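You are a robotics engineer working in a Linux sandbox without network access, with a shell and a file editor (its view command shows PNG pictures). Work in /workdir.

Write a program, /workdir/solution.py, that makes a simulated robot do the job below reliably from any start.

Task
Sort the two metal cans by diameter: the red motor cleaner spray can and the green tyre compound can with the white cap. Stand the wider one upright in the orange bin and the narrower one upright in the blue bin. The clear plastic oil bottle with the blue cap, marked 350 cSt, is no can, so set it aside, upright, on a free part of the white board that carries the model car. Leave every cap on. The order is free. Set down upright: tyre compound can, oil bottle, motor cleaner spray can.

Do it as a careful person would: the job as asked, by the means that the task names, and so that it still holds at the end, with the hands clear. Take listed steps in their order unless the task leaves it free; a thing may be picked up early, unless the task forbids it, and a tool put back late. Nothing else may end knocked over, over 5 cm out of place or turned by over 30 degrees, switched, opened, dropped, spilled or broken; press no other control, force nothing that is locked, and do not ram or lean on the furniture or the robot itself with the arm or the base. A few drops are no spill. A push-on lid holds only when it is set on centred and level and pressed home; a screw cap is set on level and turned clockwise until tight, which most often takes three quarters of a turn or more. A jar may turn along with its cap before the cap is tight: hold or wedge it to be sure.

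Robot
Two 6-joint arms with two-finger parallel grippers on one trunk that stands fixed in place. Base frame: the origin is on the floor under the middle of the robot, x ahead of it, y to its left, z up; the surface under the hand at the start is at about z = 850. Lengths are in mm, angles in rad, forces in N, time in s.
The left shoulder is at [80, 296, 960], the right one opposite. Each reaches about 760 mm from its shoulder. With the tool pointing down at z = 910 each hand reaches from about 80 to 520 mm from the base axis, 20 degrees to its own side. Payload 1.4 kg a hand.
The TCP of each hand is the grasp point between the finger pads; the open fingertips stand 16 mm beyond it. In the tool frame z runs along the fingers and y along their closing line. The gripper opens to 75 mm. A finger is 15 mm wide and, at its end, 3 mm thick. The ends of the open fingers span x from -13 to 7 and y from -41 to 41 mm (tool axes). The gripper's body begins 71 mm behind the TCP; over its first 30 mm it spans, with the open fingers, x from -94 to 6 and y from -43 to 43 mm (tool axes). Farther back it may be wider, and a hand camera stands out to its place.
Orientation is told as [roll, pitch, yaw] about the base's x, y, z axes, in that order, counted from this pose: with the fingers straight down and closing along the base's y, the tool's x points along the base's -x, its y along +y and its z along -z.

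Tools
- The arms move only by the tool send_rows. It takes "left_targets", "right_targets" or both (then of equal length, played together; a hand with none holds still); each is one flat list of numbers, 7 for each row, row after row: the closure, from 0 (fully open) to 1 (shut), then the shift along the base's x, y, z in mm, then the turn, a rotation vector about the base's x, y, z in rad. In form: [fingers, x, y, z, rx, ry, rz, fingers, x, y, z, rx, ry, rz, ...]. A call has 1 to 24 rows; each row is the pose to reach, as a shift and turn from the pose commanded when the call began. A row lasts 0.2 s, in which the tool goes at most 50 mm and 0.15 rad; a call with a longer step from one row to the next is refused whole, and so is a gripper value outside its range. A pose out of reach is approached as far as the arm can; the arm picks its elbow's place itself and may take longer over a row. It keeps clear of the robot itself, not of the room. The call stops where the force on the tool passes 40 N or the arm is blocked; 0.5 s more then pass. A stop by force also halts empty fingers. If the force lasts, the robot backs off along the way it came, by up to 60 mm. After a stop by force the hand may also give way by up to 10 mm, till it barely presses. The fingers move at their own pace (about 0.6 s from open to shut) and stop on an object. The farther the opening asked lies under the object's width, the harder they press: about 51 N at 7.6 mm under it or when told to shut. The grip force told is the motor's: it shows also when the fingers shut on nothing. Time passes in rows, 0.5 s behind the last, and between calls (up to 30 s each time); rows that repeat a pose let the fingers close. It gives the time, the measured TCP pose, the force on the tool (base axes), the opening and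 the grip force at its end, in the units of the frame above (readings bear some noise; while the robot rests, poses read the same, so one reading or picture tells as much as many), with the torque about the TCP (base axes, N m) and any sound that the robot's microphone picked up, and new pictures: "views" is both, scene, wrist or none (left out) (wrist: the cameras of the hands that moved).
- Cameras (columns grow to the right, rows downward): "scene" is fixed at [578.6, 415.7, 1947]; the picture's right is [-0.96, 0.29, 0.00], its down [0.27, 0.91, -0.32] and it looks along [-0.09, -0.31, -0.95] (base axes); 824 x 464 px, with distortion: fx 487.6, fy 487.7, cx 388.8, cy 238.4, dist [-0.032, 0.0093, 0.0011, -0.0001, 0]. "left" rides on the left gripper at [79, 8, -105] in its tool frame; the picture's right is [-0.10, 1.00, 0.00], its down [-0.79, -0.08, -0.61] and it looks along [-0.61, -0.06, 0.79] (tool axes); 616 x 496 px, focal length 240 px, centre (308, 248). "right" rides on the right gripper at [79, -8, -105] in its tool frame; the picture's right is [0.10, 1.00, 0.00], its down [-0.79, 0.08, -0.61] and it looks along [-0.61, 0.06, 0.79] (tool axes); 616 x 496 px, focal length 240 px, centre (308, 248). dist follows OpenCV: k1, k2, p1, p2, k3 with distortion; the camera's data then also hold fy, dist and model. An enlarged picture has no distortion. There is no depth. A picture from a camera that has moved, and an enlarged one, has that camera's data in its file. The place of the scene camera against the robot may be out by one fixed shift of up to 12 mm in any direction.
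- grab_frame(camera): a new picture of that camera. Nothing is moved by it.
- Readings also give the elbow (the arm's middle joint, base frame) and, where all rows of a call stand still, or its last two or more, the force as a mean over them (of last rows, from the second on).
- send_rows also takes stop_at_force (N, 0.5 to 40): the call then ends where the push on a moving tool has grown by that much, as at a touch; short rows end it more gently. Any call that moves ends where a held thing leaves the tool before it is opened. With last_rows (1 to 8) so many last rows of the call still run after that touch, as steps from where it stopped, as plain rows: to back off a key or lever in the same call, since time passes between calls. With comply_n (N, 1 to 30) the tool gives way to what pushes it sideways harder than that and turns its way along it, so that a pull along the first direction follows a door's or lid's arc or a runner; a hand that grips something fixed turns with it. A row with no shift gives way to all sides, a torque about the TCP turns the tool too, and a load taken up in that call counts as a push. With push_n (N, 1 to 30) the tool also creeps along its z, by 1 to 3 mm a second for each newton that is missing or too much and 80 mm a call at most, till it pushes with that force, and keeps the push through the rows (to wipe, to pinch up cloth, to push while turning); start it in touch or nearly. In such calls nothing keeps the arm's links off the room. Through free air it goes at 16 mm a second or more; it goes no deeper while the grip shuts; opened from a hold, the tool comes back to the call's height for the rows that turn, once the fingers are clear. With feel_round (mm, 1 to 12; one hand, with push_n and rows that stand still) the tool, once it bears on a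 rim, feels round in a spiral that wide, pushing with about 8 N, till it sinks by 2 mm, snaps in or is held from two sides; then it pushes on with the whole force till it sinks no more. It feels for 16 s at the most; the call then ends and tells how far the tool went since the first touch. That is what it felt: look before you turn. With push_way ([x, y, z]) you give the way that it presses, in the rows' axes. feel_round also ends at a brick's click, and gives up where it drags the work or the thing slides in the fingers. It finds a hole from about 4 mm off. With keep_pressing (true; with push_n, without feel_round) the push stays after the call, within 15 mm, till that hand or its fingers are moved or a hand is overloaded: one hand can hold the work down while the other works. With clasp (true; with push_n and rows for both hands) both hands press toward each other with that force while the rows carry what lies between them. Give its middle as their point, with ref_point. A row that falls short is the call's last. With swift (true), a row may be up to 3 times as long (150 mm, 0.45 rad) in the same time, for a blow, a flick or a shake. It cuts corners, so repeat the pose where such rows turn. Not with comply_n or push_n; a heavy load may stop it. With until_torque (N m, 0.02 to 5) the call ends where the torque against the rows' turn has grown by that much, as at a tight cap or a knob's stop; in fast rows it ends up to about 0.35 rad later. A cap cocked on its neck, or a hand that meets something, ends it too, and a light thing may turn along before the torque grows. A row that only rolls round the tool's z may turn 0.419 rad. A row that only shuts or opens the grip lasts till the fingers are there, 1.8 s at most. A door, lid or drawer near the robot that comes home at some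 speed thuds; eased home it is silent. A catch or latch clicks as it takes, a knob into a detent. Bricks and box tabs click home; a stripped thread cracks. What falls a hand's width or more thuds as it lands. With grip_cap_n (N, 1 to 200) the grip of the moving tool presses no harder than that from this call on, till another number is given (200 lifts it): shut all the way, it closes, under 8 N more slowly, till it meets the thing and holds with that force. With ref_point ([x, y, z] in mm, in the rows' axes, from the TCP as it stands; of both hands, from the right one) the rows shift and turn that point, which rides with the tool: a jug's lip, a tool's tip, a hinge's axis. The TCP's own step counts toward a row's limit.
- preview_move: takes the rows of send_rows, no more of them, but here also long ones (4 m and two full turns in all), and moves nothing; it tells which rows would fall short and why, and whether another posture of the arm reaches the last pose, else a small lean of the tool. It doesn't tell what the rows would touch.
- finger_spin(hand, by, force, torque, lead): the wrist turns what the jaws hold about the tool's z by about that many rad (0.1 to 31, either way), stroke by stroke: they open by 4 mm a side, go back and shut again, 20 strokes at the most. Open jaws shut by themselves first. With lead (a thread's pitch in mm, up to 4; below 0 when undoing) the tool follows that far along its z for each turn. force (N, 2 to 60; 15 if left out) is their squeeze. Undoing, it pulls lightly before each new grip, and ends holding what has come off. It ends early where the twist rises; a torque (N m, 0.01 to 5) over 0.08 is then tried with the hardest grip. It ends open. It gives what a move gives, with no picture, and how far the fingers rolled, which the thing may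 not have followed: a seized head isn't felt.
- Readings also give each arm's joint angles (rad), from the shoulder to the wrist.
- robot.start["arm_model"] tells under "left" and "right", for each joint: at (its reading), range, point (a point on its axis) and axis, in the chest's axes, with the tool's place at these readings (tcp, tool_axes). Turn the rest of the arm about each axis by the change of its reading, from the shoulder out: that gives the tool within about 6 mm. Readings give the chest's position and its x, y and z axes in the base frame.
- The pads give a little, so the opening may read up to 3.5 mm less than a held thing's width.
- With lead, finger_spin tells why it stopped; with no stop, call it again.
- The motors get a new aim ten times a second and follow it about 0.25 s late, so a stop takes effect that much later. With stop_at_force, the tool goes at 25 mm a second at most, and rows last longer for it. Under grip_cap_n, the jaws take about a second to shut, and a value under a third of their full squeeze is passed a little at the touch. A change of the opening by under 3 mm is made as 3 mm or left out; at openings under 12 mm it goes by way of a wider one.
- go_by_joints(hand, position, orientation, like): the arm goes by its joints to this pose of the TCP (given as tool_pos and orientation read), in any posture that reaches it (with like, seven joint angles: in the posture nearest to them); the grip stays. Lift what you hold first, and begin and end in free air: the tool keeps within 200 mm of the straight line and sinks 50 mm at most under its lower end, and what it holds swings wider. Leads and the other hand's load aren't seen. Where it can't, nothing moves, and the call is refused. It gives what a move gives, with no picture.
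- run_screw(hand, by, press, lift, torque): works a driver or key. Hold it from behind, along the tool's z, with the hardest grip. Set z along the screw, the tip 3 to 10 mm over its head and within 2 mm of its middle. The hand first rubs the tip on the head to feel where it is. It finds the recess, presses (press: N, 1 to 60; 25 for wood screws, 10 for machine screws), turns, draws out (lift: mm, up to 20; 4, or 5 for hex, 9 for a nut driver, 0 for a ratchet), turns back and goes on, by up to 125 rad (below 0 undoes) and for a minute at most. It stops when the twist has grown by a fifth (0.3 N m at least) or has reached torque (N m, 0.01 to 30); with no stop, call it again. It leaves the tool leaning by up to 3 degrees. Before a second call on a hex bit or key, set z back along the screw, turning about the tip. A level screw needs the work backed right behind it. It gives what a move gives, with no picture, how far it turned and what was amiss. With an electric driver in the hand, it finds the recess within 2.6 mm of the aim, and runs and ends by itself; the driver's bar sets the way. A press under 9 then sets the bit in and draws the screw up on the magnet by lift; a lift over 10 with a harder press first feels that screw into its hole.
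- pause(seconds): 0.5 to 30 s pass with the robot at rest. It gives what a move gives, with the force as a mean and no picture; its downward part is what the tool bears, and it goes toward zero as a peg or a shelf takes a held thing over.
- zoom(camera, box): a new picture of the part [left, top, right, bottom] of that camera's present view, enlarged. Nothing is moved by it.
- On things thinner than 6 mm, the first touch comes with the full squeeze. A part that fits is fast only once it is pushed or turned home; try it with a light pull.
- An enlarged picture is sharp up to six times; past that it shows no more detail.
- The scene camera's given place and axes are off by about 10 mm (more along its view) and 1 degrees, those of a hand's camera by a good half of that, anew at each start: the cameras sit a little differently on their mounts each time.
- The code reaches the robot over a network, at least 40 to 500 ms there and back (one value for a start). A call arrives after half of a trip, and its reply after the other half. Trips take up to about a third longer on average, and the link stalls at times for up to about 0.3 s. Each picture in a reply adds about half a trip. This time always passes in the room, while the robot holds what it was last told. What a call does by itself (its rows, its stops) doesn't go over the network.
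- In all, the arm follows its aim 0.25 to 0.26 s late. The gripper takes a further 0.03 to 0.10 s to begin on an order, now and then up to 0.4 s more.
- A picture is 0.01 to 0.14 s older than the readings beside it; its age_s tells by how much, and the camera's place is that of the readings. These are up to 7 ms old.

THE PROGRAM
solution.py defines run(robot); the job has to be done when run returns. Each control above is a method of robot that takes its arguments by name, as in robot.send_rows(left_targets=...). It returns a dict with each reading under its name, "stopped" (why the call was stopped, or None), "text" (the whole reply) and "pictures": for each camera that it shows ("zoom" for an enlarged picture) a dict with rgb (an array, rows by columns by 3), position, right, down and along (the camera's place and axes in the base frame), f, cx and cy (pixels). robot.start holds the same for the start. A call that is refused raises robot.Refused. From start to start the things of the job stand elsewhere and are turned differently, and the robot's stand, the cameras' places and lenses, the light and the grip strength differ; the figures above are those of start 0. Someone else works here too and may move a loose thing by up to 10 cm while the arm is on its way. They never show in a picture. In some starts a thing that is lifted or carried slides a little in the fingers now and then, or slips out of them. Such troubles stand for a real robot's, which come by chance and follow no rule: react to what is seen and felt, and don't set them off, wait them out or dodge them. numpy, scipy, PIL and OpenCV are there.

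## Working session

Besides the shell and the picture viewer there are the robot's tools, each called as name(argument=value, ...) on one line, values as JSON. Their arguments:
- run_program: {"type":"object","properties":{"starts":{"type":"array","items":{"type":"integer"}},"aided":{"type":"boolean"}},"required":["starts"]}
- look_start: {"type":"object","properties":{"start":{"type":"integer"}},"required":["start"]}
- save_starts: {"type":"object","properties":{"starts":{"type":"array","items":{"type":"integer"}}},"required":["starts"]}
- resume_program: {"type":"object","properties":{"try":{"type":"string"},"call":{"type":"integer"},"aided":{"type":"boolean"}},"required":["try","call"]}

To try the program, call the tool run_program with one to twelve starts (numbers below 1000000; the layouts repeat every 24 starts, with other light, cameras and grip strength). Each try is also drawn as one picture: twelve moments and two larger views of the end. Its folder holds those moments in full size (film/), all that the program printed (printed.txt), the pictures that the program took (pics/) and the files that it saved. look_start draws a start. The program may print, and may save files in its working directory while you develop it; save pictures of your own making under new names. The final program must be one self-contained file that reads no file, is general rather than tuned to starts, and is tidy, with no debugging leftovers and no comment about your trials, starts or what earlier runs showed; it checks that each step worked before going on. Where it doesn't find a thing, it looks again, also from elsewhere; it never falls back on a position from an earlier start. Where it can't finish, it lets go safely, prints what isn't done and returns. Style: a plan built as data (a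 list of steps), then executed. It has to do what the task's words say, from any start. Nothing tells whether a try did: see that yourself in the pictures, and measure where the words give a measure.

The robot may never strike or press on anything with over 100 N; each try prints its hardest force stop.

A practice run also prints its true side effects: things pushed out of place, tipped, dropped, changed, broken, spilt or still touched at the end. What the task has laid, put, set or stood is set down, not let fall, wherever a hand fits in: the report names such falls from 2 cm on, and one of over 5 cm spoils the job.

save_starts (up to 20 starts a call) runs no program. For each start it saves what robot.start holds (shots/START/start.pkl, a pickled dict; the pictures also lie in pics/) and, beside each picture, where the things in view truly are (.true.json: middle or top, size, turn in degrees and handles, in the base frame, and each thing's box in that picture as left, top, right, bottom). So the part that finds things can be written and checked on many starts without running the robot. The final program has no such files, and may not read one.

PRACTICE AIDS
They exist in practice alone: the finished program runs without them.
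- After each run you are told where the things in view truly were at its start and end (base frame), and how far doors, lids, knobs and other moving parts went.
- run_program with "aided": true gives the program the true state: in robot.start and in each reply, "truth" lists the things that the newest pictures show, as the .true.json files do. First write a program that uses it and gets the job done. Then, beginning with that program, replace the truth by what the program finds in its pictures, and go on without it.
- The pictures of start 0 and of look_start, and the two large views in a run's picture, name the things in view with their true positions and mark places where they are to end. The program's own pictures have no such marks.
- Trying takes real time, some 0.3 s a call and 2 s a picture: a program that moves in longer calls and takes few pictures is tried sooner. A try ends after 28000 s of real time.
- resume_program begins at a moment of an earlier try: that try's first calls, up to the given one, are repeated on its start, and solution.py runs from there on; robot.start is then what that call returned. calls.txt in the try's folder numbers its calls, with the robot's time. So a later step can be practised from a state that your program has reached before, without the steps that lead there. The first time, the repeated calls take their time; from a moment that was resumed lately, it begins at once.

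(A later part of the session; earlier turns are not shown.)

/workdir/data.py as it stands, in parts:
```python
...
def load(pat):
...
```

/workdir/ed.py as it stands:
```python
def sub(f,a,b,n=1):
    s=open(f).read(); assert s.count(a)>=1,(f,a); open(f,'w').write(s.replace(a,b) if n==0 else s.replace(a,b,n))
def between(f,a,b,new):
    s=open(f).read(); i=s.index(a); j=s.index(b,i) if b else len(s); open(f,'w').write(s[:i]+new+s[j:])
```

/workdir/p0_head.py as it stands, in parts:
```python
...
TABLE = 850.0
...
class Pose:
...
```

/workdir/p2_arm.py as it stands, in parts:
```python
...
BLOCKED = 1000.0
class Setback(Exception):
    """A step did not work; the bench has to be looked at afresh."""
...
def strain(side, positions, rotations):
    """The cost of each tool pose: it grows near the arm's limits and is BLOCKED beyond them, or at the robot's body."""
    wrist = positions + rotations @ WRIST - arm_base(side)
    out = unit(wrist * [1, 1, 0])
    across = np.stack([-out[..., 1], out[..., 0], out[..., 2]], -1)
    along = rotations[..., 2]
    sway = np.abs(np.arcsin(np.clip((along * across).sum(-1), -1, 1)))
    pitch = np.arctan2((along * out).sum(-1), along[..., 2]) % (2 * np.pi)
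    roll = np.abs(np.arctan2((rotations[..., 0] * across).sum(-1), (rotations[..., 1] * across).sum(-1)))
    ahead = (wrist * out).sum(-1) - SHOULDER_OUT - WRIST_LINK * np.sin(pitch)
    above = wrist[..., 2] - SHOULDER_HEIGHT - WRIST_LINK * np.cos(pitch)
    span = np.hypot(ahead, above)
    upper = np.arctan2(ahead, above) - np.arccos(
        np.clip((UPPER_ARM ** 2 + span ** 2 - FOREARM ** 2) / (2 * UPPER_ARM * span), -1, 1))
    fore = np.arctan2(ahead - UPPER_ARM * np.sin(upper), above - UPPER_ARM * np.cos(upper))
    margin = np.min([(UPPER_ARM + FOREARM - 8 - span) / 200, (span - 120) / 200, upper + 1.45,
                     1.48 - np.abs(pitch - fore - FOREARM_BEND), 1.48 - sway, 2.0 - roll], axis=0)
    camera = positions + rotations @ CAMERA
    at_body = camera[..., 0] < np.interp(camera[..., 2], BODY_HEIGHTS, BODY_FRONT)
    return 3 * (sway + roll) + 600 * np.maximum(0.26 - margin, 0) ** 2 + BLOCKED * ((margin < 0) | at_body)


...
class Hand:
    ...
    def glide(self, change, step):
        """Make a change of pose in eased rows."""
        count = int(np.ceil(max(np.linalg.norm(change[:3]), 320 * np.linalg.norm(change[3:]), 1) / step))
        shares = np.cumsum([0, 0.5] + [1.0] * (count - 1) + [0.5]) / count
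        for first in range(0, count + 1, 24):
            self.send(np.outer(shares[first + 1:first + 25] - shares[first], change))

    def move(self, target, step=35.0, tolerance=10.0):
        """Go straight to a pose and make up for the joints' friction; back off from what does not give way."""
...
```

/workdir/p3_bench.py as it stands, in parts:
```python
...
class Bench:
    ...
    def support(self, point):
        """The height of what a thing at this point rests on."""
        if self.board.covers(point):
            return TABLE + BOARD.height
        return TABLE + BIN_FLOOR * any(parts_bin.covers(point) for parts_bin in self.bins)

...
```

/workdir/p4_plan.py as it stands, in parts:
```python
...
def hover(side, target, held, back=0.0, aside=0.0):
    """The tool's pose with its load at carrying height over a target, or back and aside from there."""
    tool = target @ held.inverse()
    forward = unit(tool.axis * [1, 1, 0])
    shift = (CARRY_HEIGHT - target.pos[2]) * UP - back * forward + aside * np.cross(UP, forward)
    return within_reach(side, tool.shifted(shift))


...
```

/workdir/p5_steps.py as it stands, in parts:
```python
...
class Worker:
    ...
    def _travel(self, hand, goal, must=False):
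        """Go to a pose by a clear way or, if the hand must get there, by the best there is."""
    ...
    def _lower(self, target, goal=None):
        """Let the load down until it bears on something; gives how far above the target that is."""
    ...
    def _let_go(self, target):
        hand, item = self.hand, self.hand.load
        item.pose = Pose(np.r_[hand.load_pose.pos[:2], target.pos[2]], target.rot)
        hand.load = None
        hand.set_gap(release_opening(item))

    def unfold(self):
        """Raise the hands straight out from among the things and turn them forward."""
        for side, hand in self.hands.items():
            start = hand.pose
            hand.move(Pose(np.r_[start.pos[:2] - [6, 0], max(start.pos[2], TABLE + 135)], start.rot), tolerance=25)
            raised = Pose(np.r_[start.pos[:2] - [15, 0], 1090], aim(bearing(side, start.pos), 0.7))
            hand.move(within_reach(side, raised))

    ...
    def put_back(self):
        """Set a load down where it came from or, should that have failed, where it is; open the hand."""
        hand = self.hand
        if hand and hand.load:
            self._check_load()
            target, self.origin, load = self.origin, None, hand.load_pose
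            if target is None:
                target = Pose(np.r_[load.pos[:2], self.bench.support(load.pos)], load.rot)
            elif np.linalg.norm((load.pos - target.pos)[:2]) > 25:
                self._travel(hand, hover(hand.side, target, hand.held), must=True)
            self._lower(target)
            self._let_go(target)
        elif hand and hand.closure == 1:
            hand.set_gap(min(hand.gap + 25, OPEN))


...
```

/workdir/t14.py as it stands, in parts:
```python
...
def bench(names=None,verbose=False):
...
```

```bash
cd /workdir && cat p3_bench.py p4_plan.py
```

```text
# ---------------------------------------------------------------- the bench

WORK_AREA = ([285, -660, TABLE], [740, 660, TABLE])
BARE_AREA = ([300, -640, TABLE], [530, 640, TABLE])
BOARD_AREA = ([620, -450, TABLE], [950, 450, TABLE])
BIN_FLOOR = 3.0
HAND_CAMERA_RANGE = 520.0
PATCH = 230.0
STAY_BONUS, CAP_BONUS = 0.12, 0.15
LYING_PENALTY, LEANING_PENALTY, MISS_PENALTY = 0.05, 0.15, 0.08
TURNS = about_z(np.arange(32) * np.pi / 16)
SMALL_THINGS_TOP = TABLE + 48
CAR_TOP = TABLE + 85


def upright(pose):
    return angle_between(pose.axis, UP) < 0.25


@dataclass(eq=False)
class Thing:
    name: str
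    shape: object
    colour: int
    grip_heights: tuple = ()
    pose: Pose = None
    last_seen: Pose = None
    diameter: float = 0.0
    goal: "Thing" = None
    sighted: bool = False
    missed_at: list = field(default_factory=list)
    failed_ways: list = field(default_factory=list)
    set_down: bool = False
    attempts: int = 0

    @property
    def standing(self):
        return upright(self.pose)

    @property
    def middle(self):
        return self.pose.apply(self.shape.height / 2 * UP)

    def covers(self, point, inset=0.0):
        """Whether a point is within a box's outline."""
        return bool(self.pose and (np.abs(self.pose.inverse().apply(point)[:2]) < self.shape.half - inset).all())

    def pillars(self, pose=None):
        """The room that it takes up, as upright pillars (x, y, radius, top)."""
        pose, shape = pose or self.pose, self.shape
        if isinstance(shape, Box):
            points = pose.apply(shape.rows[shape.rows[:, 2] == shape.height, :3])[:, :2]
            return np.unique(np.column_stack([points, np.tile([1, TABLE + shape.height], (len(points), 1))]), axis=0)
        points = pose.apply(np.outer(np.linspace(0, shape.height, 9), UP))
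        top = points[:, 2].max() + shape.radius * np.hypot(*pose.axis[:2])
        return np.column_stack([points[:, :2], np.tile([shape.radius, top], (9, 1))])

    def hides(self, eye, points, pose=None):
        """Which points it hides from the eye."""
        pose, shape = pose or self.pose, self.shape
        if isinstance(shape, Box):
            eye, points = pose.inverse().apply(eye), pose.inverse().apply(points)
            z = points[..., 2:]
            at_rim = points + (eye - points) * np.maximum(shape.height - z, 0) / (eye[2] - z)
            return np.not_equal(*((np.abs(part[..., :2]) < shape.half).all(-1) for part in (points, at_rim)))
        ends = pose.apply(np.outer([0.4 * shape.radius, shape.height - shape.radius], UP))
        return behind_capsule(eye, points, *ends, shape.radius + 3)


class Bench:
    """What stands where, as the scene camera shows it."""

    def __init__(self, robot):
        self.robot = robot
        self.spray_can = Thing("motor cleaner spray can", SPRAY_CAN, RED, grip_heights=(122,))
        self.tyre_can = Thing("tyre compound can", TYRE_CAN, GREEN, grip_heights=(36, 45, 54))
        self.bottle = Thing("oil bottle", OIL_BOTTLE, BLUE, grip_heights=(44, 54, 64))
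        self.orange_bin, self.blue_bin = Thing("orange bin", ORANGE_BIN, ORANGE), Thing("blue bin", BLUE_BIN, BLUE)
        self.board, self.cup = Thing("white board", BOARD, LIGHT), Thing("clear cup", CLEAR_CUP, HAZE)
        self.items = [self.tyre_can, self.spray_can, self.bottle]
        self.bins = [self.orange_bin, self.blue_bin]
        self.correction = None
        self.overview, self.first_overview, self.patch_views = None, None, {}
        self.board_spots = []
        self.clutter = np.zeros((0, 4))

    def room(self, without=None, poses=None, floor=SMALL_THINGS_TOP):
        """Everything in the way, with one thing left out and some at other poses."""
        things = [thing for thing in self.items + self.bins + [self.cup] if thing.pose and thing is not without]
        pillars = [thing.pillars((poses or {}).get(thing)) for thing in things]
        return Room(np.vstack([self.clutter] + pillars), floor)

    def support(self, point):
        """The height of what a thing at this point rests on."""
        if self.board.covers(point):
            return TABLE + BOARD.height
        return TABLE + BIN_FLOOR * any(parts_bin.covers(point) for parts_bin in self.bins)

    def hidden_in(self, view, *left_out):
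        """A test for the points that other things hide, apart from those left out."""
        others = [thing for thing in self.items + self.bins if thing.pose and thing not in left_out]
        return lambda points: np.any([np.zeros(points.shape[:-1], bool)]
                                     + [thing.hides(view.camera.pos, points) for thing in others], axis=0)

    def take_overview(self):
        """A new picture from the scene camera, whose place is checked against the robot's chest plate."""
        reply = self.robot.grab_frame(camera="scene")
        picture = reply["pictures"]["scene"]
        if self.correction is None:
            view, plate = View(picture), CHEST_PLATE_POSE
            guess, = search(view, CHEST_PLATE, plate.pos + grid([-80, -80, 0], [80, 80, 0], 4), plate.rot, 6)
            seen, score = fit(view, CHEST_PLATE, guess, [9, 9, 14] + [0.017] * 3, prior=plate,
                              pivot=view.camera.pos, reaches=(20, 15, 10, 8, 6, 4, 3))
            trace("plate", score, seen.pos - plate.pos)
            self.correction = plate @ seen.inverse() if score > GOOD_FIT else Pose(np.zeros(3))
        self.overview, self.patch_views = View(picture, self.correction), {}
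        self.first_overview = self.first_overview or self.overview
        self.overview.compare(self.first_overview)

    def close_up(self, point, extent):
        """An enlarged view of what lies within this extent of a point."""
        view = self.overview
        half = max(38, extent * view.pixels_per_mm(point))
        centre = np.clip(view.project(point), 10, view.size - 10)
        box = np.r_[np.maximum(centre - half, 0), np.minimum(centre + half, view.size)]
        reply = self.robot.zoom(camera="scene", box=[int(value) for value in box])
        return View(reply["pictures"]["zoom"], self.correction)

    def patches(self, points):
        """The points in groups, each with an enlarged view of its part of the bench."""
        corner = np.array(WORK_AREA[0]) - 1
        cells = (points - corner) // PATCH
        for cell in map(tuple, np.unique(cells, axis=0)):
            if cell not in self.patch_views:
                self.patch_views[cell] = self.close_up(corner + np.add(cell, [0.5, 0.5, 0.3]) * PATCH, PATCH)
            yield self.patch_views[cell], points[(cells == cell).all(1)]

    def guesses(self, thing, hand_view):
        """Lists of poses that a thing may have: where it was, then the best matches standing, then tipped.

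        Once a hand's camera has seen it, the scene camera looks for it only where the bench has changed.
        """
        def best(count, turns, rise):
            found = [(rate(view, shape, pose, 2.5) + CAP_BONUS * shape.cap_evidence(view, pose), pose)
                     for view, part in patches
                     for pose in search(view, shape, part + rise * UP, turns, 2.5, 3, height=shape.height / 2)]
            return [pose for _, pose in sorted(found, key=lambda result: -result[0])[:count]]

        shape, view = thing.shape, hand_view or self.overview
        if thing.last_seen:
            yield [thing.last_seen]
        if thing is self.board:
            yield search(view, shape, grid(*BOARD_AREA, 12), about_z(np.linspace(-0.3, 0.3, 11)), 10, count=3)
            return
        points = grid(*WORK_AREA, 3 if thing in self.items else 7)
        if hand_view:
            points = points[np.linalg.norm(points - view.camera.pos, axis=1) < HAND_CAMERA_RANGE]
        elif thing.sighted:
            points = points[view.tint(CHANGED, points + 0.4 * shape.height * UP, shape.radius + 5) > 0.12]
        if thing in self.bins:
            points = points[view.tint(thing.colour, points + 30 * UP, 50) > 0.03]
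            yield search(view, shape, points, TURNS[:16], 6, 3)
            return
        for other in self.items:
            if other is not thing and other.pose:
                points = points[np.linalg.norm((points - other.middle)[:, :2], axis=1) > 30]
        patches = [(view, points)] if hand_view else list(self.patches(points))
        yield best(4, np.eye(3), shape.height / 2)
        if thing.last_seen and not hand_view:
            yield [pose for tilt, count in ((np.pi / 2, 3), (1.15, 2), (0.5, 1)) for pose in best(
                count, TURNS @ turn([0, tilt, 0]), shape.radius * np.sin(tilt) + shape.height / 2 * np.cos(tilt))]

    def inspect(self, thing, guess, view):
        """Fit a thing near a guessed pose; gives the pose and its score."""
        shape, hidden = thing.shape, self.hidden_in(view, thing)
        middle = guess.apply(shape.height / 2 * UP)
        sine, cosine = np.hypot(*guess.axis[:2]), abs(guess.axis[2])
        if isinstance(shape, Box):
            middle[2] = TABLE + shape.height / 2
            turns = about_z(np.arctan2(guess.rot[1, 0], guess.rot[0, 0]) + np.linspace(-12, 12, 9) / shape.radius)
            slack = [10, 10, 1, 0.005, 0.005, 0.1]
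        elif sine < 0.25:
            middle[2] = self.support(middle) + shape.height / 2
            turns, slack = np.eye(3), [10, 10, 1, 0.035, 0.035, 0]
        else:
            middle[2] = self.support(middle) + shape.radius * sine + shape.height / 2 * cosine
            turns = about_z(np.linspace(-0.15, 0.15, 5)) @ guess.rot
            slack = [10, 10, 1 + 15 * sine * cosine, 0.02 + 0.3 * cosine, 0.02 + 0.3 * cosine, 0.2]
        points = middle + grid([-20, -20, 0], [20, 20, 0], 2.5)
        guess, = search(view, shape, points, turns, 2.5, 1, hidden, shape.height / 2)
        pivot = guess.pos if sine < 0.25 else guess.apply(shape.height / 2 * UP)
        pose, score = fit(view, shape, guess, slack, hidden, pivot=pivot, reaches=(6, 4, 3, 2, 1.5))
        if isinstance(shape, Round):
            score += CAP_BONUS * shape.cap_evidence(view, pose)
        trace("inspect", thing.name, pose.pos, pose.axis, score)
        return pose, score

    def find(self, thing, hand_view=None):
        """Look for a thing in the overview and in close-ups of it, or else in a hand's view."""
        shape = thing.shape
        extent = max(shape.radius, shape.height / 3) + 55
        thing.last_seen = thing.pose or thing.last_seen
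        best = (SURE_FIT if hand_view else GOOD_FIT, None, None)
        undisturbed = (thing.set_down or not thing.attempts) and thing.last_seen and upright(thing.last_seen)
        for guesses in self.guesses(thing, hand_view):
            stayed = False
            for guess in guesses:
                view = hand_view or self.close_up(guess.apply(shape.height / 2 * UP), extent)
                pose, score = self.inspect(thing, guess, view)
                stayed = guess is thing.last_seen and np.linalg.norm(pose.pos - guess.pos) < 15
                misses = sum(np.linalg.norm(pose.pos - place) < 15 for place in thing.missed_at)
                score += STAY_BONUS * stayed - MISS_PENALTY * misses
                if not upright(guess):
                    if upright(pose) or shape.seen_end_on(pose, view.camera.pos):
                        continue
                    by_bin = any(parts_bin.covers(pose.apply(shape.height / 2 * UP), -15) for parts_bin in self.bins)
                    score -= LYING_PENALTY if by_bin or abs(pose.axis[2]) < 0.25 else LEANING_PENALTY
                best = max(best, (score, pose, view), key=lambda result: result[0])
            if stayed and undisturbed and best[0] > SURE_FIT:
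                break
        _, thing.pose, view = best
        if thing in self.items and thing.pose and thing.standing and not thing.diameter:
            thing.diameter = self.measure(thing, view)

    @staticmethod
    def measure(thing, view):
        """A standing container's diameter, from how large it appears."""
        scales = np.linspace(0.8, 1.25, 46)
        top = thing.pose.apply(thing.shape.height * 0.85 * UP)
        positions = thing.pose.pos + np.outer(1 / scales - 1, top - view.camera.pos)
        scores = match(view, thing.shape, positions, np.tile(thing.pose.rot, (len(scales), 1, 1)), 1.0)
        return 2 * thing.shape.radius * scales[scores.argmax()]

    def map_cup(self):
        """Find the clear cup that stands on the bare part of the bench."""
        def verified(guess):
            view = self.close_up(guess.apply(CLEAR_CUP.height * UP), 160)
            pose, = search(view, CLEAR_CUP, guess.pos + grid([-15, -15, 0], [15, 15, 0], 1.5), np.eye(3), 2)
            trace("cup", pose.pos, rate(view, CLEAR_CUP, pose, 2))
            return rate(view, CLEAR_CUP, pose, 2), pose

        if self.cup.pose and verified(self.cup.pose)[0] > SURE_FIT:
            return
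        points = self.free_points(grid(*BARE_AREA, 3), 15, self.cup)
        guesses = search(self.overview, CLEAR_CUP, points, np.eye(3), 3, count=4)
        score, pose = max(map(verified, guesses), key=lambda result: result[0])
        if score > (SURE_FIT if self.cup.pose else GOOD_FIT):
            self.cup.pose = pose

    def map_board(self):
        """Note what stands on the board, and the free spots on it that are nearest to the robot."""
        pose, cell = self.board.pose, 3.0
        view = self.close_up(pose.apply([-70, 0, BOARD.height]), 230)
        x, y = np.meshgrid(*(np.arange(-half + 4, half - 3, cell) for half in BOARD.half), indexing="ij")
        points = pose.apply(vectors(x, y, BOARD.height))
        pixels = view.project(points)
        light, shown = view.sample(LIGHT, pixels), view.contains(pixels)
        coloured = np.max([view.sample(channel, pixels) for channel in (RED, BLUE, YELLOW)], axis=0) > 0.2
        free = shown & ~coloured & (light > 0.68 * np.percentile(light[shown], 85))
        taken = ndimage.binary_opening(~free, np.ones((2, 2)))
        unknown = points[::2, ::2][(taken & ~self.hidden_in(view)(points))[::2, ::2]]
        self.clutter = np.array([(*point[:2], 4, CAR_TOP) for point in unknown]).reshape(-1, 4)
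        if self.bottle.pose:
            taken &= ~self.bottle.hides(view.camera.pos, points)
        space = ndimage.distance_transform_edt(np.pad(~taken, 1))[1:-1, 1:-1] * cell
        peaks = (space > 30) & (space >= np.minimum(ndimage.maximum_filter(space, (1, 15)), 42))
        self.board_spots = []
        for spot in points[peaks][np.argsort(points[peaks][:, 0] - 2 * np.minimum(space[peaks], 42))]:
            if len(self.board_spots) < 8 and all(np.linalg.norm(spot - other) > 22 for other in self.board_spots):
                self.board_spots.append(spot)
        trace("spots", np.array(self.board_spots))

    def free_points(self, points, space, without):
        """Those of the points that have this much space round them, with one thing left out."""
        pillars = self.room(without).pillars
        apart = np.concatenate([(cdist(part[:, :2], pillars[:, :2]) - pillars[:, 2]).min(1, initial=np.inf)
                                for part in np.array_split(points, 20)])
        return points[apart > space]

    def survey(self):
        self.take_overview()
        for thing in [self.board] + self.items + self.bins:
            self.find(thing)

    def map_surroundings(self):
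        self.map_cup()
        if self.board.pose:
            self.map_board()

    def missing(self):
        return [thing for thing in [self.board] + self.items + self.bins if thing.pose is None]

    def assign_goals(self):
        """The wider can goes to the orange bin, the narrower to the blue one, the bottle to the board."""
        narrower, wider = sorted((self.spray_can, self.tyre_can), key=lambda can: can.diameter or 2 * can.shape.radius)
        wider.goal, narrower.goal, self.bottle.goal = self.orange_bin, self.blue_bin, self.board

    def in_place(self, item):
        """Whether a container is seen standing in or on its goal."""
        inset = item.shape.radius - (0 if item.goal is self.board else 6)
        return bool(item.pose and item.goal and item.standing and item.goal.covers(item.pose.pos, inset))


# ---------------------------------------------------------------- choosing how to do each job

LOOK_OUT = 130.0
CARRY_HEIGHT = TABLE + 88
WORKING_FLOOR, LOWEST_FLOOR = TABLE + 30, TABLE + 5
STOP_AREA = ([350, -500, TABLE], [490, 500, TABLE])
LYING = turn([0, np.pi / 2, 0])


@dataclass
class Move:
    """How a container is taken to its goal, or to a stop on the way if goal is None."""

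    item: Thing
    side: str
    grasp: Pose
    target: Pose
    goal: Thing
    floor: float
    cost: float


def backed(pose, distance):
    return pose.shifted(-distance * pose.axis)


def jaw_opening(item):
    return min(OPEN, 2 * item.shape.radius + 26)


def release_opening(item):
    return min(OPEN, 2 * item.shape.radius + 14)


def cheapest(options, *extra_costs):
    """The (cost, option) that is lowest once each extra_cost(option), which is never negative, is added."""
    best = (BLOCKED, None)
    for cost, option in sorted(options, key=lambda pair: pair[0]):
        for extra_cost in extra_costs:
            if cost < best[0]:
                cost += extra_cost(option)
        if cost < best[0]:
            best = (cost, option)
    return best


def hover(side, target, held, back=0.0, aside=0.0):
    """The tool's pose with its load at carrying height over a target, or back and aside from there."""
    tool = target @ held.inverse()
    forward = unit(tool.axis * [1, 1, 0])
    shift = (CARRY_HEIGHT - target.pos[2]) * UP - back * forward + aside * np.cross(UP, forward)
    return within_reach(side, tool.shifted(shift))


def viewpoint(hand, move, room):
    """A pose near the target from which the hand's camera sees the goal past the load."""
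    def extra_cost(pose):
        return room.cost(hand.side, [pose, above], hand.balls())

    above = hover(hand.side, move.target, hand.held)
    aside = 3 * max(hand.load.shape.radius - 10, 0) * (move.goal.shape is not BOARD)
    options = []
    for share in (1, -1, 0.6, -0.6, 0):
        pose = hover(hand.side, move.target, hand.held, back=45, aside=share * aside)
        options.append((12 * (1 - abs(share)) + 0.02 * np.linalg.norm(pose.pos - hand.pose.pos), pose))
    return cheapest(options, extra_cost)[1] or above


def way_out(side, start, balls, room):
    """Two poses that draw the open fingers straight back from what they held, and upward if something stands behind."""
    ways = [[backed(start, first), within_reach(side, backed(start, back).shifted(rise * UP))]
            for first, back, rise in ((35, 100, 0), (35, 60, 60), (35, 70, 0), (15, 15, 100))]
    return max(ways, key=lambda way: min(room.clearance(side, [start] + way, balls), 10))


def grips(item):
    """The ways to hold a container, as (cost, tool pose in the container's frame).

    A low grip is the safer one, and the palm has to stay clear of the container's top.
    """
    if item.standing:
        return [(10 * abs(pitch - 0.7) + (height - min(item.grip_heights)), Pose(height * UP, aim(0, pitch)))
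                for height in item.grip_heights for pitch in np.arange(0.4, 1.25, 0.1)
                if (item.shape.height - height) * np.cos(pitch) + 15 * np.sin(pitch) < PALM - 6]
    point = np.array([-5.0, 0.0, max(item.grip_heights)])
    return [(5 * abs(pitch - 1.2), Pose(point, aim(0, pitch) @ about_z(flip)))
            for pitch in np.arange(0.55, 2.5, 0.15) for flip in (0, np.pi)]


def destinations(side, bench, item, poses=None):
    """Where a container may be set down, as (cost, pose, goal).

    A free spot serves as a stop when it has first to be stood up, turned, or brought within the other arm's reach.
    """
    shape, goal, found = item.shape, item.goal, []
    if item.standing:
        others = [other.pillars((poses or {}).get(other)) for other in bench.items if other.pose and other is not item]
        others = np.vstack([np.zeros((0, 4))] + others)
        places = bench.board_spots if goal is bench.board else [goal.pose.pos + BIN_FLOOR * UP]
        for rank, place in enumerate(places):
            if (np.linalg.norm(others[:, :2] - place[:2], axis=1) > others[:, 2] + shape.radius + 2).all():
                found += [(0.5 * rank, Pose(place, rot), goal) for rot in TURNS]
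    for spot in bench.free_points(grid(*STOP_AREA, 45), shape.radius + 30, item):
        if bench.support(spot) > TABLE:
            continue
        if item.standing:
            gain = np.linalg.norm(item.pose.pos - goal.pose.pos) - np.linalg.norm(spot - goal.pose.pos)
            found += [(200 - 0.1 * gain, Pose(spot, rot), None) for rot in TURNS if gain > 60]
            continue
        away = 0.05 * np.linalg.norm(spot - item.middle)
        found += [(away, Pose(spot, rot), None) for rot in TURNS]
        for rot in TURNS[::2] @ LYING:
            askew = angle_between(rot[:, 2], (arm_base(side) - spot) * [1, 1, 0])
            lying = Pose(spot + shape.radius * UP - shape.height / 2 * rot[:, 2], rot)
            found.append((200 + away + 30 * askew, lying, None))
    return found


def plan_target(side, item, held, places, room):
    """The best (cost, (target, goal)) among the places for a container that is held like this."""
    def extra_cost(option):
        tool = option[0] @ grip
        above = hover(side, option[0], held)
        cost = room.cost(side, [above, tool, backed(tool, 80)], hand_balls(release_opening(item)))
        if not item.standing and cost < BLOCKED:
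            cost += room.cost(side, [above, tool.shifted(30 * UP)], loaded_balls(item.shape, held))
        return cost

    grip, balls = held.inverse(), hand_balls(release_opening(item))
    if not places:
        return BLOCKED, None
    positions, rotations = (np.array([getattr(pose, part) for _, pose, _ in places]) for part in ("pos", "rot"))
    positions, rotations = positions + rotations @ grip.pos, rotations @ grip.rot
    bottoms = positions[:, 2:] + rotations[:, 2] @ balls[:, :3].T - balls[:, 3]
    too_low = (bottoms[:, balls[:, 4] == 0] < room.floor - 2).any(1) | (bottoms < TABLE).any(1)
    costs = strain(side, positions, rotations) + BLOCKED * too_low
    options = [(cost + more, (pose, goal)) for (cost, pose, goal), more in zip(places, costs) if more < BLOCKED]
    return cheapest(sorted(options, key=lambda pair: pair[0])[:60], extra_cost)


def plan_move(bench, item, poses=None, floor=WORKING_FLOOR):
    """The best Move for a container, with the other things at these poses; None if there is none."""
    def known_cost(option):
        return BLOCKED * (targets.get(option[:2], (0,))[0] >= BLOCKED)

    def grasp_cost(option):
        side, _, grasp = option
        raised = within_reach(side, grasp.shifted(50 * UP))
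        return room.cost(side, [backed(grasp, LOOK_OUT), grasp, raised], hand_balls(jaw_opening(item)))

    def target_cost(option):
        side, way, _ = option
        if (side, way) not in targets:
            targets[side, way] = plan_target(side, item, ways[way][1].inverse(), places[side], room)
        return targets[side, way][0]

    def travel_cost(option):
        side, way, grasp = option
        held, (_, (target, _)) = ways[way][1].inverse(), targets[side, way]
        lifted = within_reach(side, grasp.shifted((CARRY_HEIGHT - item.pose.pos[2]) * UP))
        trips = ((whole_room, rest_pose(side), backed(grasp, LOOK_OUT), hand_balls(jaw_opening(item))),
                 (room, lifted, hover(side, target, held), loaded_balls(item.shape, held)))
        return sum(space.cost(side, space.route(side, start, end, balls)[0], balls)
                   for space, start, end, balls in trips)

    floor = floor if item.standing else LOWEST_FLOOR
    room, whole_room = bench.room(item, poses, floor), bench.room(None, poses, floor)
    places = {side: destinations(side, bench, item, poses) for side in SIDE}
    ways, targets = grips(item), {}
    options = []
    for way, (cost, grip) in enumerate(ways):
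        rotations = item.pose.rot @ TURNS
        positions, rotations = item.pose.pos + rotations @ grip.pos, rotations @ grip.rot
        repeats = sum(rotations[:, :, 2] @ axis > 0.96 for axis in item.failed_ways)
        for side in SIDE:
            costs = cost + 8 * repeats + strain(side, positions, rotations) + BLOCKED * (rotations[:, 2, 2] > 0)
            options += [(costs[i], (side, way, Pose(positions[i], rotations[i])))
                        for i in np.flatnonzero(costs < BLOCKED)]
    cost, best = cheapest(options, known_cost, grasp_cost, target_cost, travel_cost)
    if best is None:
        return plan_move(bench, item, poses, LOWEST_FLOOR) if floor > LOWEST_FLOOR else None
    side, way, grasp = best
    return Move(item, side, grasp, *targets[side, way][1], floor, cost + 100 * (floor == LOWEST_FLOOR))


def choose_order(bench, items):
    """The containers that can be moved, in the order in which they are least in one another's way."""
    moves = {}

    def outcome(order):
        cost, poses = 0.0, {}
        for item in order:
            key = (item, frozenset(poses))
            if key not in moves:
                moves[key] = plan_move(bench, item, poses)
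            if moves[key]:
                cost, poses = cost + moves[key].cost - BLOCKED, {**poses, item: moves[key].target}
        return cost, list(poses)

    return min(map(outcome, permutations(items)), key=lambda result: result[0])[1]
```

```bash
cd /workdir && ls runs | tail -15; d=$(ls -d runs/*036_start146* 2>/dev/null || ls -d runs/036*146*); echo $d; head -40 $d/printed.txt | cut -c1-220; cat mk.sh mkfinal.sh; cat p9_trace.py
```

```text
035_start126
035_start127
035_start128
035_start132
035_start133
036_start144
036_start145
036_start146
036_start148
036_start149
036_start150
036_start151
036_start152
036_start153
036_start156
runs/036_start146
Setback: the left hand fell 50 mm short.
Done: the tyre compound can (54 mm across) stands in its place, the blue bin.
Done: the motor cleaner spray can (67 mm across) stands in its place, the orange bin.
Done: the oil bottle (38 mm across) stands in its place, the white board.
#!/bin/bash
cd /workdir; cat p0_head.py p1_vision.py p2_arm.py p3_bench.py p4_plan.py p5_steps.py p9_trace.py > solution.py; python3 -m py_compile solution.py
#!/bin/bash
cd /workdir; cat p0_head.py p1_vision.py p2_arm.py p3_bench.py p4_plan.py p5_steps.py | grep -v '^\s*trace(' | python3 -c "import sys; print(sys.stdin.read().rstrip())" > solution.py; python3 -m py_compile solution.py


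_log = open("trace.txt", "w", buffering=1)
_n = [0]
_true = {}
np.set_printoptions(precision=2, suppress=True, linewidth=200)


def _draw(view, shape, pose, name):
    im = cv2.resize(view.data["rgb"][..., ::-1], None, fx=1.5, fy=1.5)
    P, _, _, seen = (x[0] for x in placed_edges(view, shape, pose.pos[None], pose.rot[None]))
    for q in (view.project(P[seen]) + 0.5) * 1.5:
        cv2.circle(im, (int(q[0]), int(q[1])), 1, (0, 255, 0), -1)
    _n[0] += 1
    cv2.imwrite(f"fit{_n[0]:03d}_{name}.jpg", im)
    return _n[0]


def trace(kind, *a):
    r1 = lambda x: np.round(x, 1)
    if kind == "send":
        h, r = a
        extra = [l for l in r["text"].split("\n") if "sound" in l.lower() or "heard" in l.lower()]
        a = (h.side[0], r["time"], r1(h.pose.pos), "F", r[h.side + "_force"], "gap", h.gap, r[h.side + "_gripper_force"], r["stopped"] or "", *extra)
    elif kind == "sight":
        t, seen, sc, view, h, off = a
        n = _draw(view, t.shape, seen, "sight")
        e = h.read().inverse() @ t.pose @ seen.inverse() @ h.pose
        a = (n, t.name[:10], "off", round(float(off)), r1(seen.pos - t.pose.pos), r1(np.degrees(turn_between(t.pose.rot, seen.rot))), "score", round(float(sc), 2), "err", r1(e.pos), r1(np.degrees(turn_between(np.eye(3), e.rot))))
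    elif kind == "load":
        t, seen, sc, view, h = a
        n = _draw(view, t.shape, seen, "load")
        e = h.pose @ h.held
        a = (n, t.name[:10], "slid", r1(seen.pos - e.pos), r1(np.degrees(turn_between(e.rot, seen.rot))), "score", round(float(sc), 2))
    elif kind == "move":
        m = a[0]
        a = (m.side, "pitch", round(float(angle_between(m.grasp.axis, -UP)), 2), "grasp", r1(m.grasp.pos), "swing", round(float(np.arctan2(m.grasp.axis[1], m.grasp.axis[0]) - bearing(m.side, m.grasp.pos)), 2), "target", r1(m.target.pos), "cost", round(float(m.cost), 1), m.goal and m.goal.name, m.floor)
    elif kind == "short":
        if a[1] < 10:
            return
    elif kind == "route":
        a = [np.round(p) for p in a[0]] + ["" if a[1] else "NOT CLEAR"]
    elif kind == "truth":
        ch = []
        for t in a[0].get("truth") or []:
            if t["name"] in ("parts bin", "motor cleaner can", "tyre compound can", "damper oil bottle", "measuring cup", "set-up board"):
                c = np.array(t["centre"], float); k = t["name"]
                if k == "parts bin":
                    near = [q for q in _true if q.startswith("bin") and np.linalg.norm(_true[q] - c) < 125]
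                    k = near[0] if near else "bin%d" % c[1]
                if k not in _true or np.linalg.norm(_true[k] - c) > 8:
                    ch.append((k[:9], c.round().tolist(), t.get("yaw"), t.get("tilt")))
                    _true[k] = c
        if not ch:
            return
        a = ch
    elif kind == "mount":
        a = (a[0], np.round(a[1], 2), r1(a[2][0]), r1(a[2][1]))
    elif kind == "spots":
        a = (np.round(a[0].reshape(-1, 3)[:4, :2]).tolist(),)
    print(kind, *[round(float(x), 2) if isinstance(x, (float, np.floating)) else x for x in a], file=_log)


class _Proxy:
    def __init__(self, robot):
        self._r, self.start, self.Refused, self._k = robot, robot.start, robot.Refused, 0
        self._f = open("truth.jsonl", "w", buffering=1)

    def __getattr__(self, name):
        def call(**kw):
            import json
            r = getattr(self._r, name)(**kw)
            self._k += 1
            if r.get("truth"):
                keep = ("parts bin", "motor cleaner can", "tyre compound can", "damper oil bottle", "measuring cup", "set-up board")
                print(json.dumps([self._k, [t for t in r["truth"] if t["name"] in keep]]), file=self._f)
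                trace("truth", r)
            return r
        return call


_run = run


def run(robot):
    _run(_Proxy(robot))
```

```bash
cd /workdir && head -40 runs/036_start146/trace.txt | cut -c1-220; echo; head -14 runs/036_start145/trace.txt | cut -c1-220; grep -l "fell" runs/0{27,29,3[0-6]}_*/printed.txt
```

```text
step unfold
truth ('tyre comp', [527.0, -80.0, 897.0], -90.0, 4) ('bin-77', [345.0, -77.0, 875.0], 155.0, 0) ('damper oi', [527.0, 60.0, 905.0], 129.0, 0) ('set-up bo', [808.0, 100.0, 860.0], -90.0, 0) ('motor cle', [516.0, 145.0, 9
send l 1.0 [495.5 300.5 934.5] F [-12.4, -0.2, -2.5] gap 75.1 0.1 
short 0 50.67 1.49 [  4.1   0.1 -50.5]
send l 2.0 [492.7 300.4 932.8] F [11.4, 1.1, 2.6] gap 75.1 0.1 
short 1 52.22 -2.32 [  1.3   0.  -52.2]
send l 2.8 [490.2 300.8 934.8] F [10.4, -0.5, 2.2] gap 75.1 0.0 
short 2 50.22 -2.45 [ -1.2   0.4 -50.2]
SETBACK the left hand fell 50 mm short
step unfold
send l 3.5 [489.1 301.5 939.7] F [6.1, -0.4, 1.0] gap 75.1 0.1 
short 0 45.57 -0.34 [  4.9   0.7 -45.3]
send l 4.3 [487.1 301.  943.5] F [6.2, -0.1, 1.5] gap 75.1 0.1 
short 1 41.6 -1.06 [  2.9   0.2 -41.5]
send l 5.1 [485.2 301.  944.6] F [2.3, -0.5, -1.4] gap 75.1 0.1 
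short 2 40.41 1.45 [  1.    0.2 -40.4]
send l 7.3 [ 475.6  300.5 1094.5] F [4.5, 0.5, 3.7] gap 75.1 0.1 
send r 8.7 [ 390.5 -300.3  977.1] F [-1.1, -0.9, -2.3] gap 75.1 0.0 
send r 10.8 [ 382.2 -300.9 1097.1] F [1.6, 0.9, 3.0] gap 75.1 0.1 
step retire
route [ 170.  540. 1130.] 
send l 14.0 [ 170.5  538.9 1132.9] F [1.6, -2.7, -1.9] gap 75.1 0.1 
route [ 170. -540. 1130.] 
send r 17.0 [ 172.5 -540.2 1129.6] F [-1.6, 2.1, -6.3] gap 75.1 0.1 
step calibrate
mount left [0.93 0.83] [ 3.9 -1.2  6.4] [ 3.6 -1.7  6.9]
mount right [0.93 0.92] [0.6 0.3 5.7] [0.  0.  5.9]
step survey
plate 0.81 [18.75 -1.97 -2.52]
inspect white board [807.29 103.41 849.98] [ 0. -0.  1.] 0.77
inspect white board [865.73 103.52 850.03] [-0.  0.  1.] 0.53
inspect white board [739.79 103.21 849.97] [-0. -0.  1.] 0.48
inspect tyre compound can [522.52 -76.67 850.04] [-0.01 -0.01  1.  ] 0.86
inspect tyre compound can [672.14 147.65 867.01] [ 0.01 -0.    1.  ] -0.01
inspect tyre compound can [498.96 165.64 849.98] [-0. -0.  1.] 0.18
inspect tyre compound can [702.01 115.84 867.01] [-0. -0.  1.] -0.0
inspect motor cleaner spray can [513.58 147.92 850.08] [-0.  0.  1.] 0.67
inspect motor cleaner spray can [513.66 147.67 850.06] [-0.  0.  1.] 0.66
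inspect motor cleaner spray can [ 656.94 -116.28  850.01] [ 0. -0.  1.] 0.21
inspect motor cleaner spray can [662.86 -84.13 849.99] [ 0.01 -0.    1.  ] 0.08

step unfold
truth ('tyre comp', [527.0, -30.0, 897.0], -90.0, 4) ('bin-67', [376.0, -67.0, 875.0], 18.0, 0) ('damper oi', [516.0, 64.0, 905.0], -11.0, 0) ('set-up bo', [808.0, 150.0, 860.0], -90.0, 0) ('motor cle', [499.0, 293.0, 93
send l 1.8 [301.2 299.7 980.3] F [3.1, -1.3, -1.7] gap 74.9 0.1 
send l 4.3 [ 296.1  300.6 1095.6] F [0.7, -2.0, 3.1] gap 74.9 0.1 
send r 6.1 [ 390.5 -298.3  978.4] F [2.4, -0.2, -1.1] gap 74.9 0.1 
send r 8.6 [ 382.9 -297.7 1095.4] F [4.4, -0.2, 5.6] gap 74.9 0.0 
step retire
route [ 170.  540. 1130.] 
send l 12.0 [ 170.7  537.7 1126.5] F [-0.5, -2.1, -3.9] gap 74.9 0.2 
route [ 170. -540. 1130.] 
send r 15.3 [ 169.1 -537.6 1131.3] F [1.9, 1.6, -2.0] gap 74.9 0.1 
step calibrate
mount left [0.92 0.91] [-2.2 -5.3  2.1] [-2.  -6.   2.6]
mount right [0.92 0.91] [ 0.4 -0.6 -6.2] [ 0.8 -1.3 -6.9]
runs/030_start113/printed.txt
runs/032_start120/printed.txt
runs/032_start132/printed.txt
runs/035_start127/printed.txt
runs/036_start146/printed.txt
```

```bash
cd /workdir && grep -n "SETBACK" runs/035_start127/trace.txt | head; grep -n -A28 "SETBACK" runs/035_start127/trace.txt | head -70 | cut -c1-200; cat p8_hook.py
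```

```text
82:SETBACK the left hand fell 55 mm short
82:SETBACK the left hand fell 55 mm short
83-step put_back
84-load 7 motor clea slid [ 0.   0.  -0.3] [ 0.1 -0.  -0. ] score 0.88
85-send l 107.7 [ 555.2  250.5 1038.7] F [-3.3, 0.4, -5.2] gap 65.3 54.4 
86-load 8 motor clea slid [-0.1  0.1 -0.2] [0.  0.1 0. ] score 0.88
87-touch 11 -0.1 [ 6.22 -1.57 70.08]
88-truth ('motor cle', [427.0, 236.0, 883.0], -76.0, 90)
89-send l 112.5 [ 558.   251.7 1048.2] F [-3.0, 0.5, -1.1] gap 75.1 0.1 
90-step withdraw
91-send l 114.2 [ 548.1  249.7 1076.3] F [-3.4, 1.0, -0.6] gap 75.1 0.0 
92-send l 116.8 [ 435.   246.9 1122.2] F [4.5, -1.1, 2.1] gap 75.1 0.1 
93-short 0 11.02 -0.74 [  2.85  -1.14 -10.58]
94-step retire
95-route [ 170.  540. 1130.] 
96-send l 120.3 [ 163.6  538.4 1130. ] F [0.7, -1.2, -0.7] gap 75.1 0.1 
97-step survey
98-inspect white board [809.83 148.98 850.61] [ 0. -0.  1.] 0.9
99-inspect tyre compound can [525.75 -31.32 850.07] [-0.02 -0.01  1.  ] 0.68
100-inspect motor cleaner spray can [528.29 281.05 849.99] [-0.01 -0.01  1.  ] 0.03
101-inspect motor cleaner spray can [482.98 235.27 850.02] [-0.02  0.01  1.  ] 0.19
102-inspect motor cleaner spray can [435.47 211.25 850.01] [-0. -0.  1.] 0.21
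103-inspect motor cleaner spray can [527.11 219.31 849.98] [0. 0. 1.] 0.16
104-inspect motor cleaner spray can [382.17 215.2  850.02] [ 0.03 -0.01  1.  ] 0.21
105-inspect motor cleaner spray can [512.22 255.43 883.01] [-0.97 -0.24  0.  ] 0.89
106-inspect motor cleaner spray can [358.49 216.97 883.7 ] [ 0.97  0.24 -0.01] 0.63
107-inspect motor cleaner spray can [469.66 279.62 883.27] [ 0.24 -0.97 -0.  ] 0.47
108-inspect motor cleaner spray can [511.28 254.61 886.34] [-0.97 -0.25  0.06] 0.88
109-inspect motor cleaner spray can [364.21 219.96 872.28] [0.87 0.16 0.47] 0.41
110-inspect motor cleaner spray can [460.02 244.77 862.16] [0.48 0.04 0.88] 0.32


_carry = Worker.carry
_dropped = []


def _test_carry(self, item):
    import random
    rng = random.Random(int(abs(self.hand.robot.start["right_tool_pos"][0] * 10 + self.hand.robot.start["left_tool_pos"][1] * 7)))
    which = rng.choice(DROP_WHICH)
    if not _dropped and item is self.bench.items[which]:
        _dropped.append(1)
        hand = self.hand
        lifted = hand.pose
        way = rng.uniform(0, 6.28)
        tilt = (0.62 if which == 1 else 0.45) * np.array([np.cos(way), np.sin(way), 0])
        if tilt @ lifted.rot[:, 1] < -0.25:
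            tilt = -tilt
        load = hand.load_pose
        hand.move(Pose(load.pos - 45 * UP, turn(tilt) @ load.rot) @ hand.held.inverse(), step=15)
        trace("DROP", item.name, tilt)
        hand.closure = 0.0
        hand.send(np.zeros((3, 6)))
        hand.move(lifted.shifted(15 * UP))
        hand.load = None
        hand.closure = 1
        hand.send(np.zeros((4, 6)))
        raise Setback("test drop")
    _carry(self, item)


Worker.carry = _test_carry
DROP_WHICH = [0, 1, 2]
```

```bash
cd /workdir && cat > /tmp/e1.py <<'EOF'
from ed import *
sub("p5_steps.py", '''            hand.move(Pose(np.r_[start.pos[:2] - [6, 0], max(start.pos[2], TABLE + 135)], start.rot), tolerance=25)
''', '''            hand.glide(np.r_[-6, 0, max(TABLE + 135 - start.pos[2], 0), 0, 0, 0], 35)
''')
sub("p5_steps.py", '''            target, self.origin, load = self.origin, None, hand.load_pose
            if target is None:
                target = Pose(np.r_[load.pos[:2], self.bench.support(load.pos)], load.rot)
            elif np.linalg.norm((load.pos - target.pos)[:2]) > 25:
                self._travel(hand, hover(hand.side, target, hand.held), must=True)
            self._lower(target)
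            self._let_go(target)
''', '''            origin, self.origin, load = self.origin, None, hand.load_pose
            target = origin or Pose(np.r_[load.pos[:2], self.bench.support(load.pos)], load.rot)
            if np.linalg.norm((load.pos - target.pos)[:2]) > 25:
                self._travel(hand, hover(hand.side, target, hand.held), must=True)
            if self._lower(target) > 21 and origin:
                raise Setback(f"the {hand.load.name} could not be put back")
            self._let_go(target)
''')
sub("p2_arm.py", '''"""The cost of each tool pose: it grows near the arm's limits and is BLOCKED beyond them, or at the robot's body."""''',
 '''"""The cost of each tool pose: it grows near the arm's limits and is BLOCKED beyond them or at the trunk."""''')
EOF
PYTHONPATH=. python3 /tmp/e1.py && ./mk.sh && awk 'length>120' p[0-5]*.py; grep -n "def unfold" -A9 p5_steps.py; grep -h "send l" runs/0{2,3}*_start{2,26,50,74,98,122}/trace.txt 2>/dev/null | awk '$3<8' | cut -c1-100 | head -30
```

```text
99:    def unfold(self):
100-        """Raise the hands straight out from among the things and turn them forward."""
101-        for side, hand in self.hands.items():
102-            start = hand.pose
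103-            hand.glide(np.r_[-6, 0, max(TABLE + 135 - start.pos[2], 0), 0, 0, 0], 35)
104-            raised = Pose(np.r_[start.pos[:2] - [15, 0], 1090], aim(bearing(side, start.pos), 0.7))
105-            hand.move(within_reach(side, raised))
106-
107-    def retire(self):
108-        """Take the hands to the sides, out of the scene camera's view."""
send l 1.2 [493.2 303.8 931.8] F [-4.9, -0.5, -2.3] gap 75.1 0.0 
send l 2.1 [490.5 303.9 932.1] F [-3.3, -0.4, -2.6] gap 75.1 0.0 
send l 3.0 [489.6 303.2 936.9] F [6.1, 0.8, 1.0] gap 75.1 0.2 
send l 5.3 [ 481.2  302.3 1093. ] F [3.9, 0.7, 3.5] gap 75.1 0.1 
send l 1.2 [493.2 303.8 931.8] F [-4.9, -0.5, -2.3] gap 75.1 0.0 
send l 2.1 [490.5 303.9 932.1] F [-3.3, -0.4, -2.6] gap 75.1 0.0 
send l 3.0 [489.9 303.2 936.8] F [6.0, 0.8, 1.0] gap 75.1 0.2 
send l 5.3 [ 481.   302.5 1092.5] F [5.8, 0.7, 5.1] gap 75.1 0.1 
send l 1.3 [492.7 303.2 932.6] F [-5.6, 0.1, -2.3] gap 74.9 0.1 
send l 2.5 [491.4 303.7 934.6] F [14.0, 0.4, 3.0] gap 74.9 0.0 
send l 3.4 [489.7 303.6 937.9] F [4.9, 0.9, -0.4] gap 74.9 0.1 
send l 5.8 [ 481.7  302.3 1092.9] F [1.8, 0.0, 0.8] gap 74.9 0.1 
send l 1.3 [494.4 303.1 933.4] F [1.0, 0.1, 0.2] gap 74.9 0.1 
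send l 2.2 [491.4 303.6 932.8] F [7.6, 0.4, 1.3] gap 74.9 0.0 
send l 3.2 [489.3 302.7 937.8] F [1.8, 1.0, -0.4] gap 74.9 0.0 
send l 5.5 [ 481.9  302.8 1092.9] F [-1.3, 0.3, -1.0] gap 74.9 0.2 
send l 1.3 [493.  301.1 934.5] F [5.7, -0.1, 0.5] gap 74.9 0.1 
send l 2.3 [491.4 301.  933.9] F [9.7, -0.1, 1.6] gap 74.9 0.1 
send l 3.3 [489.4 300.7 937.4] F [4.2, 0.6, 1.2] gap 74.9 0.0 
send l 5.7 [ 481.9  300.6 1094. ] F [1.6, 0.0, 0.4] gap 74.9 0.0 
```

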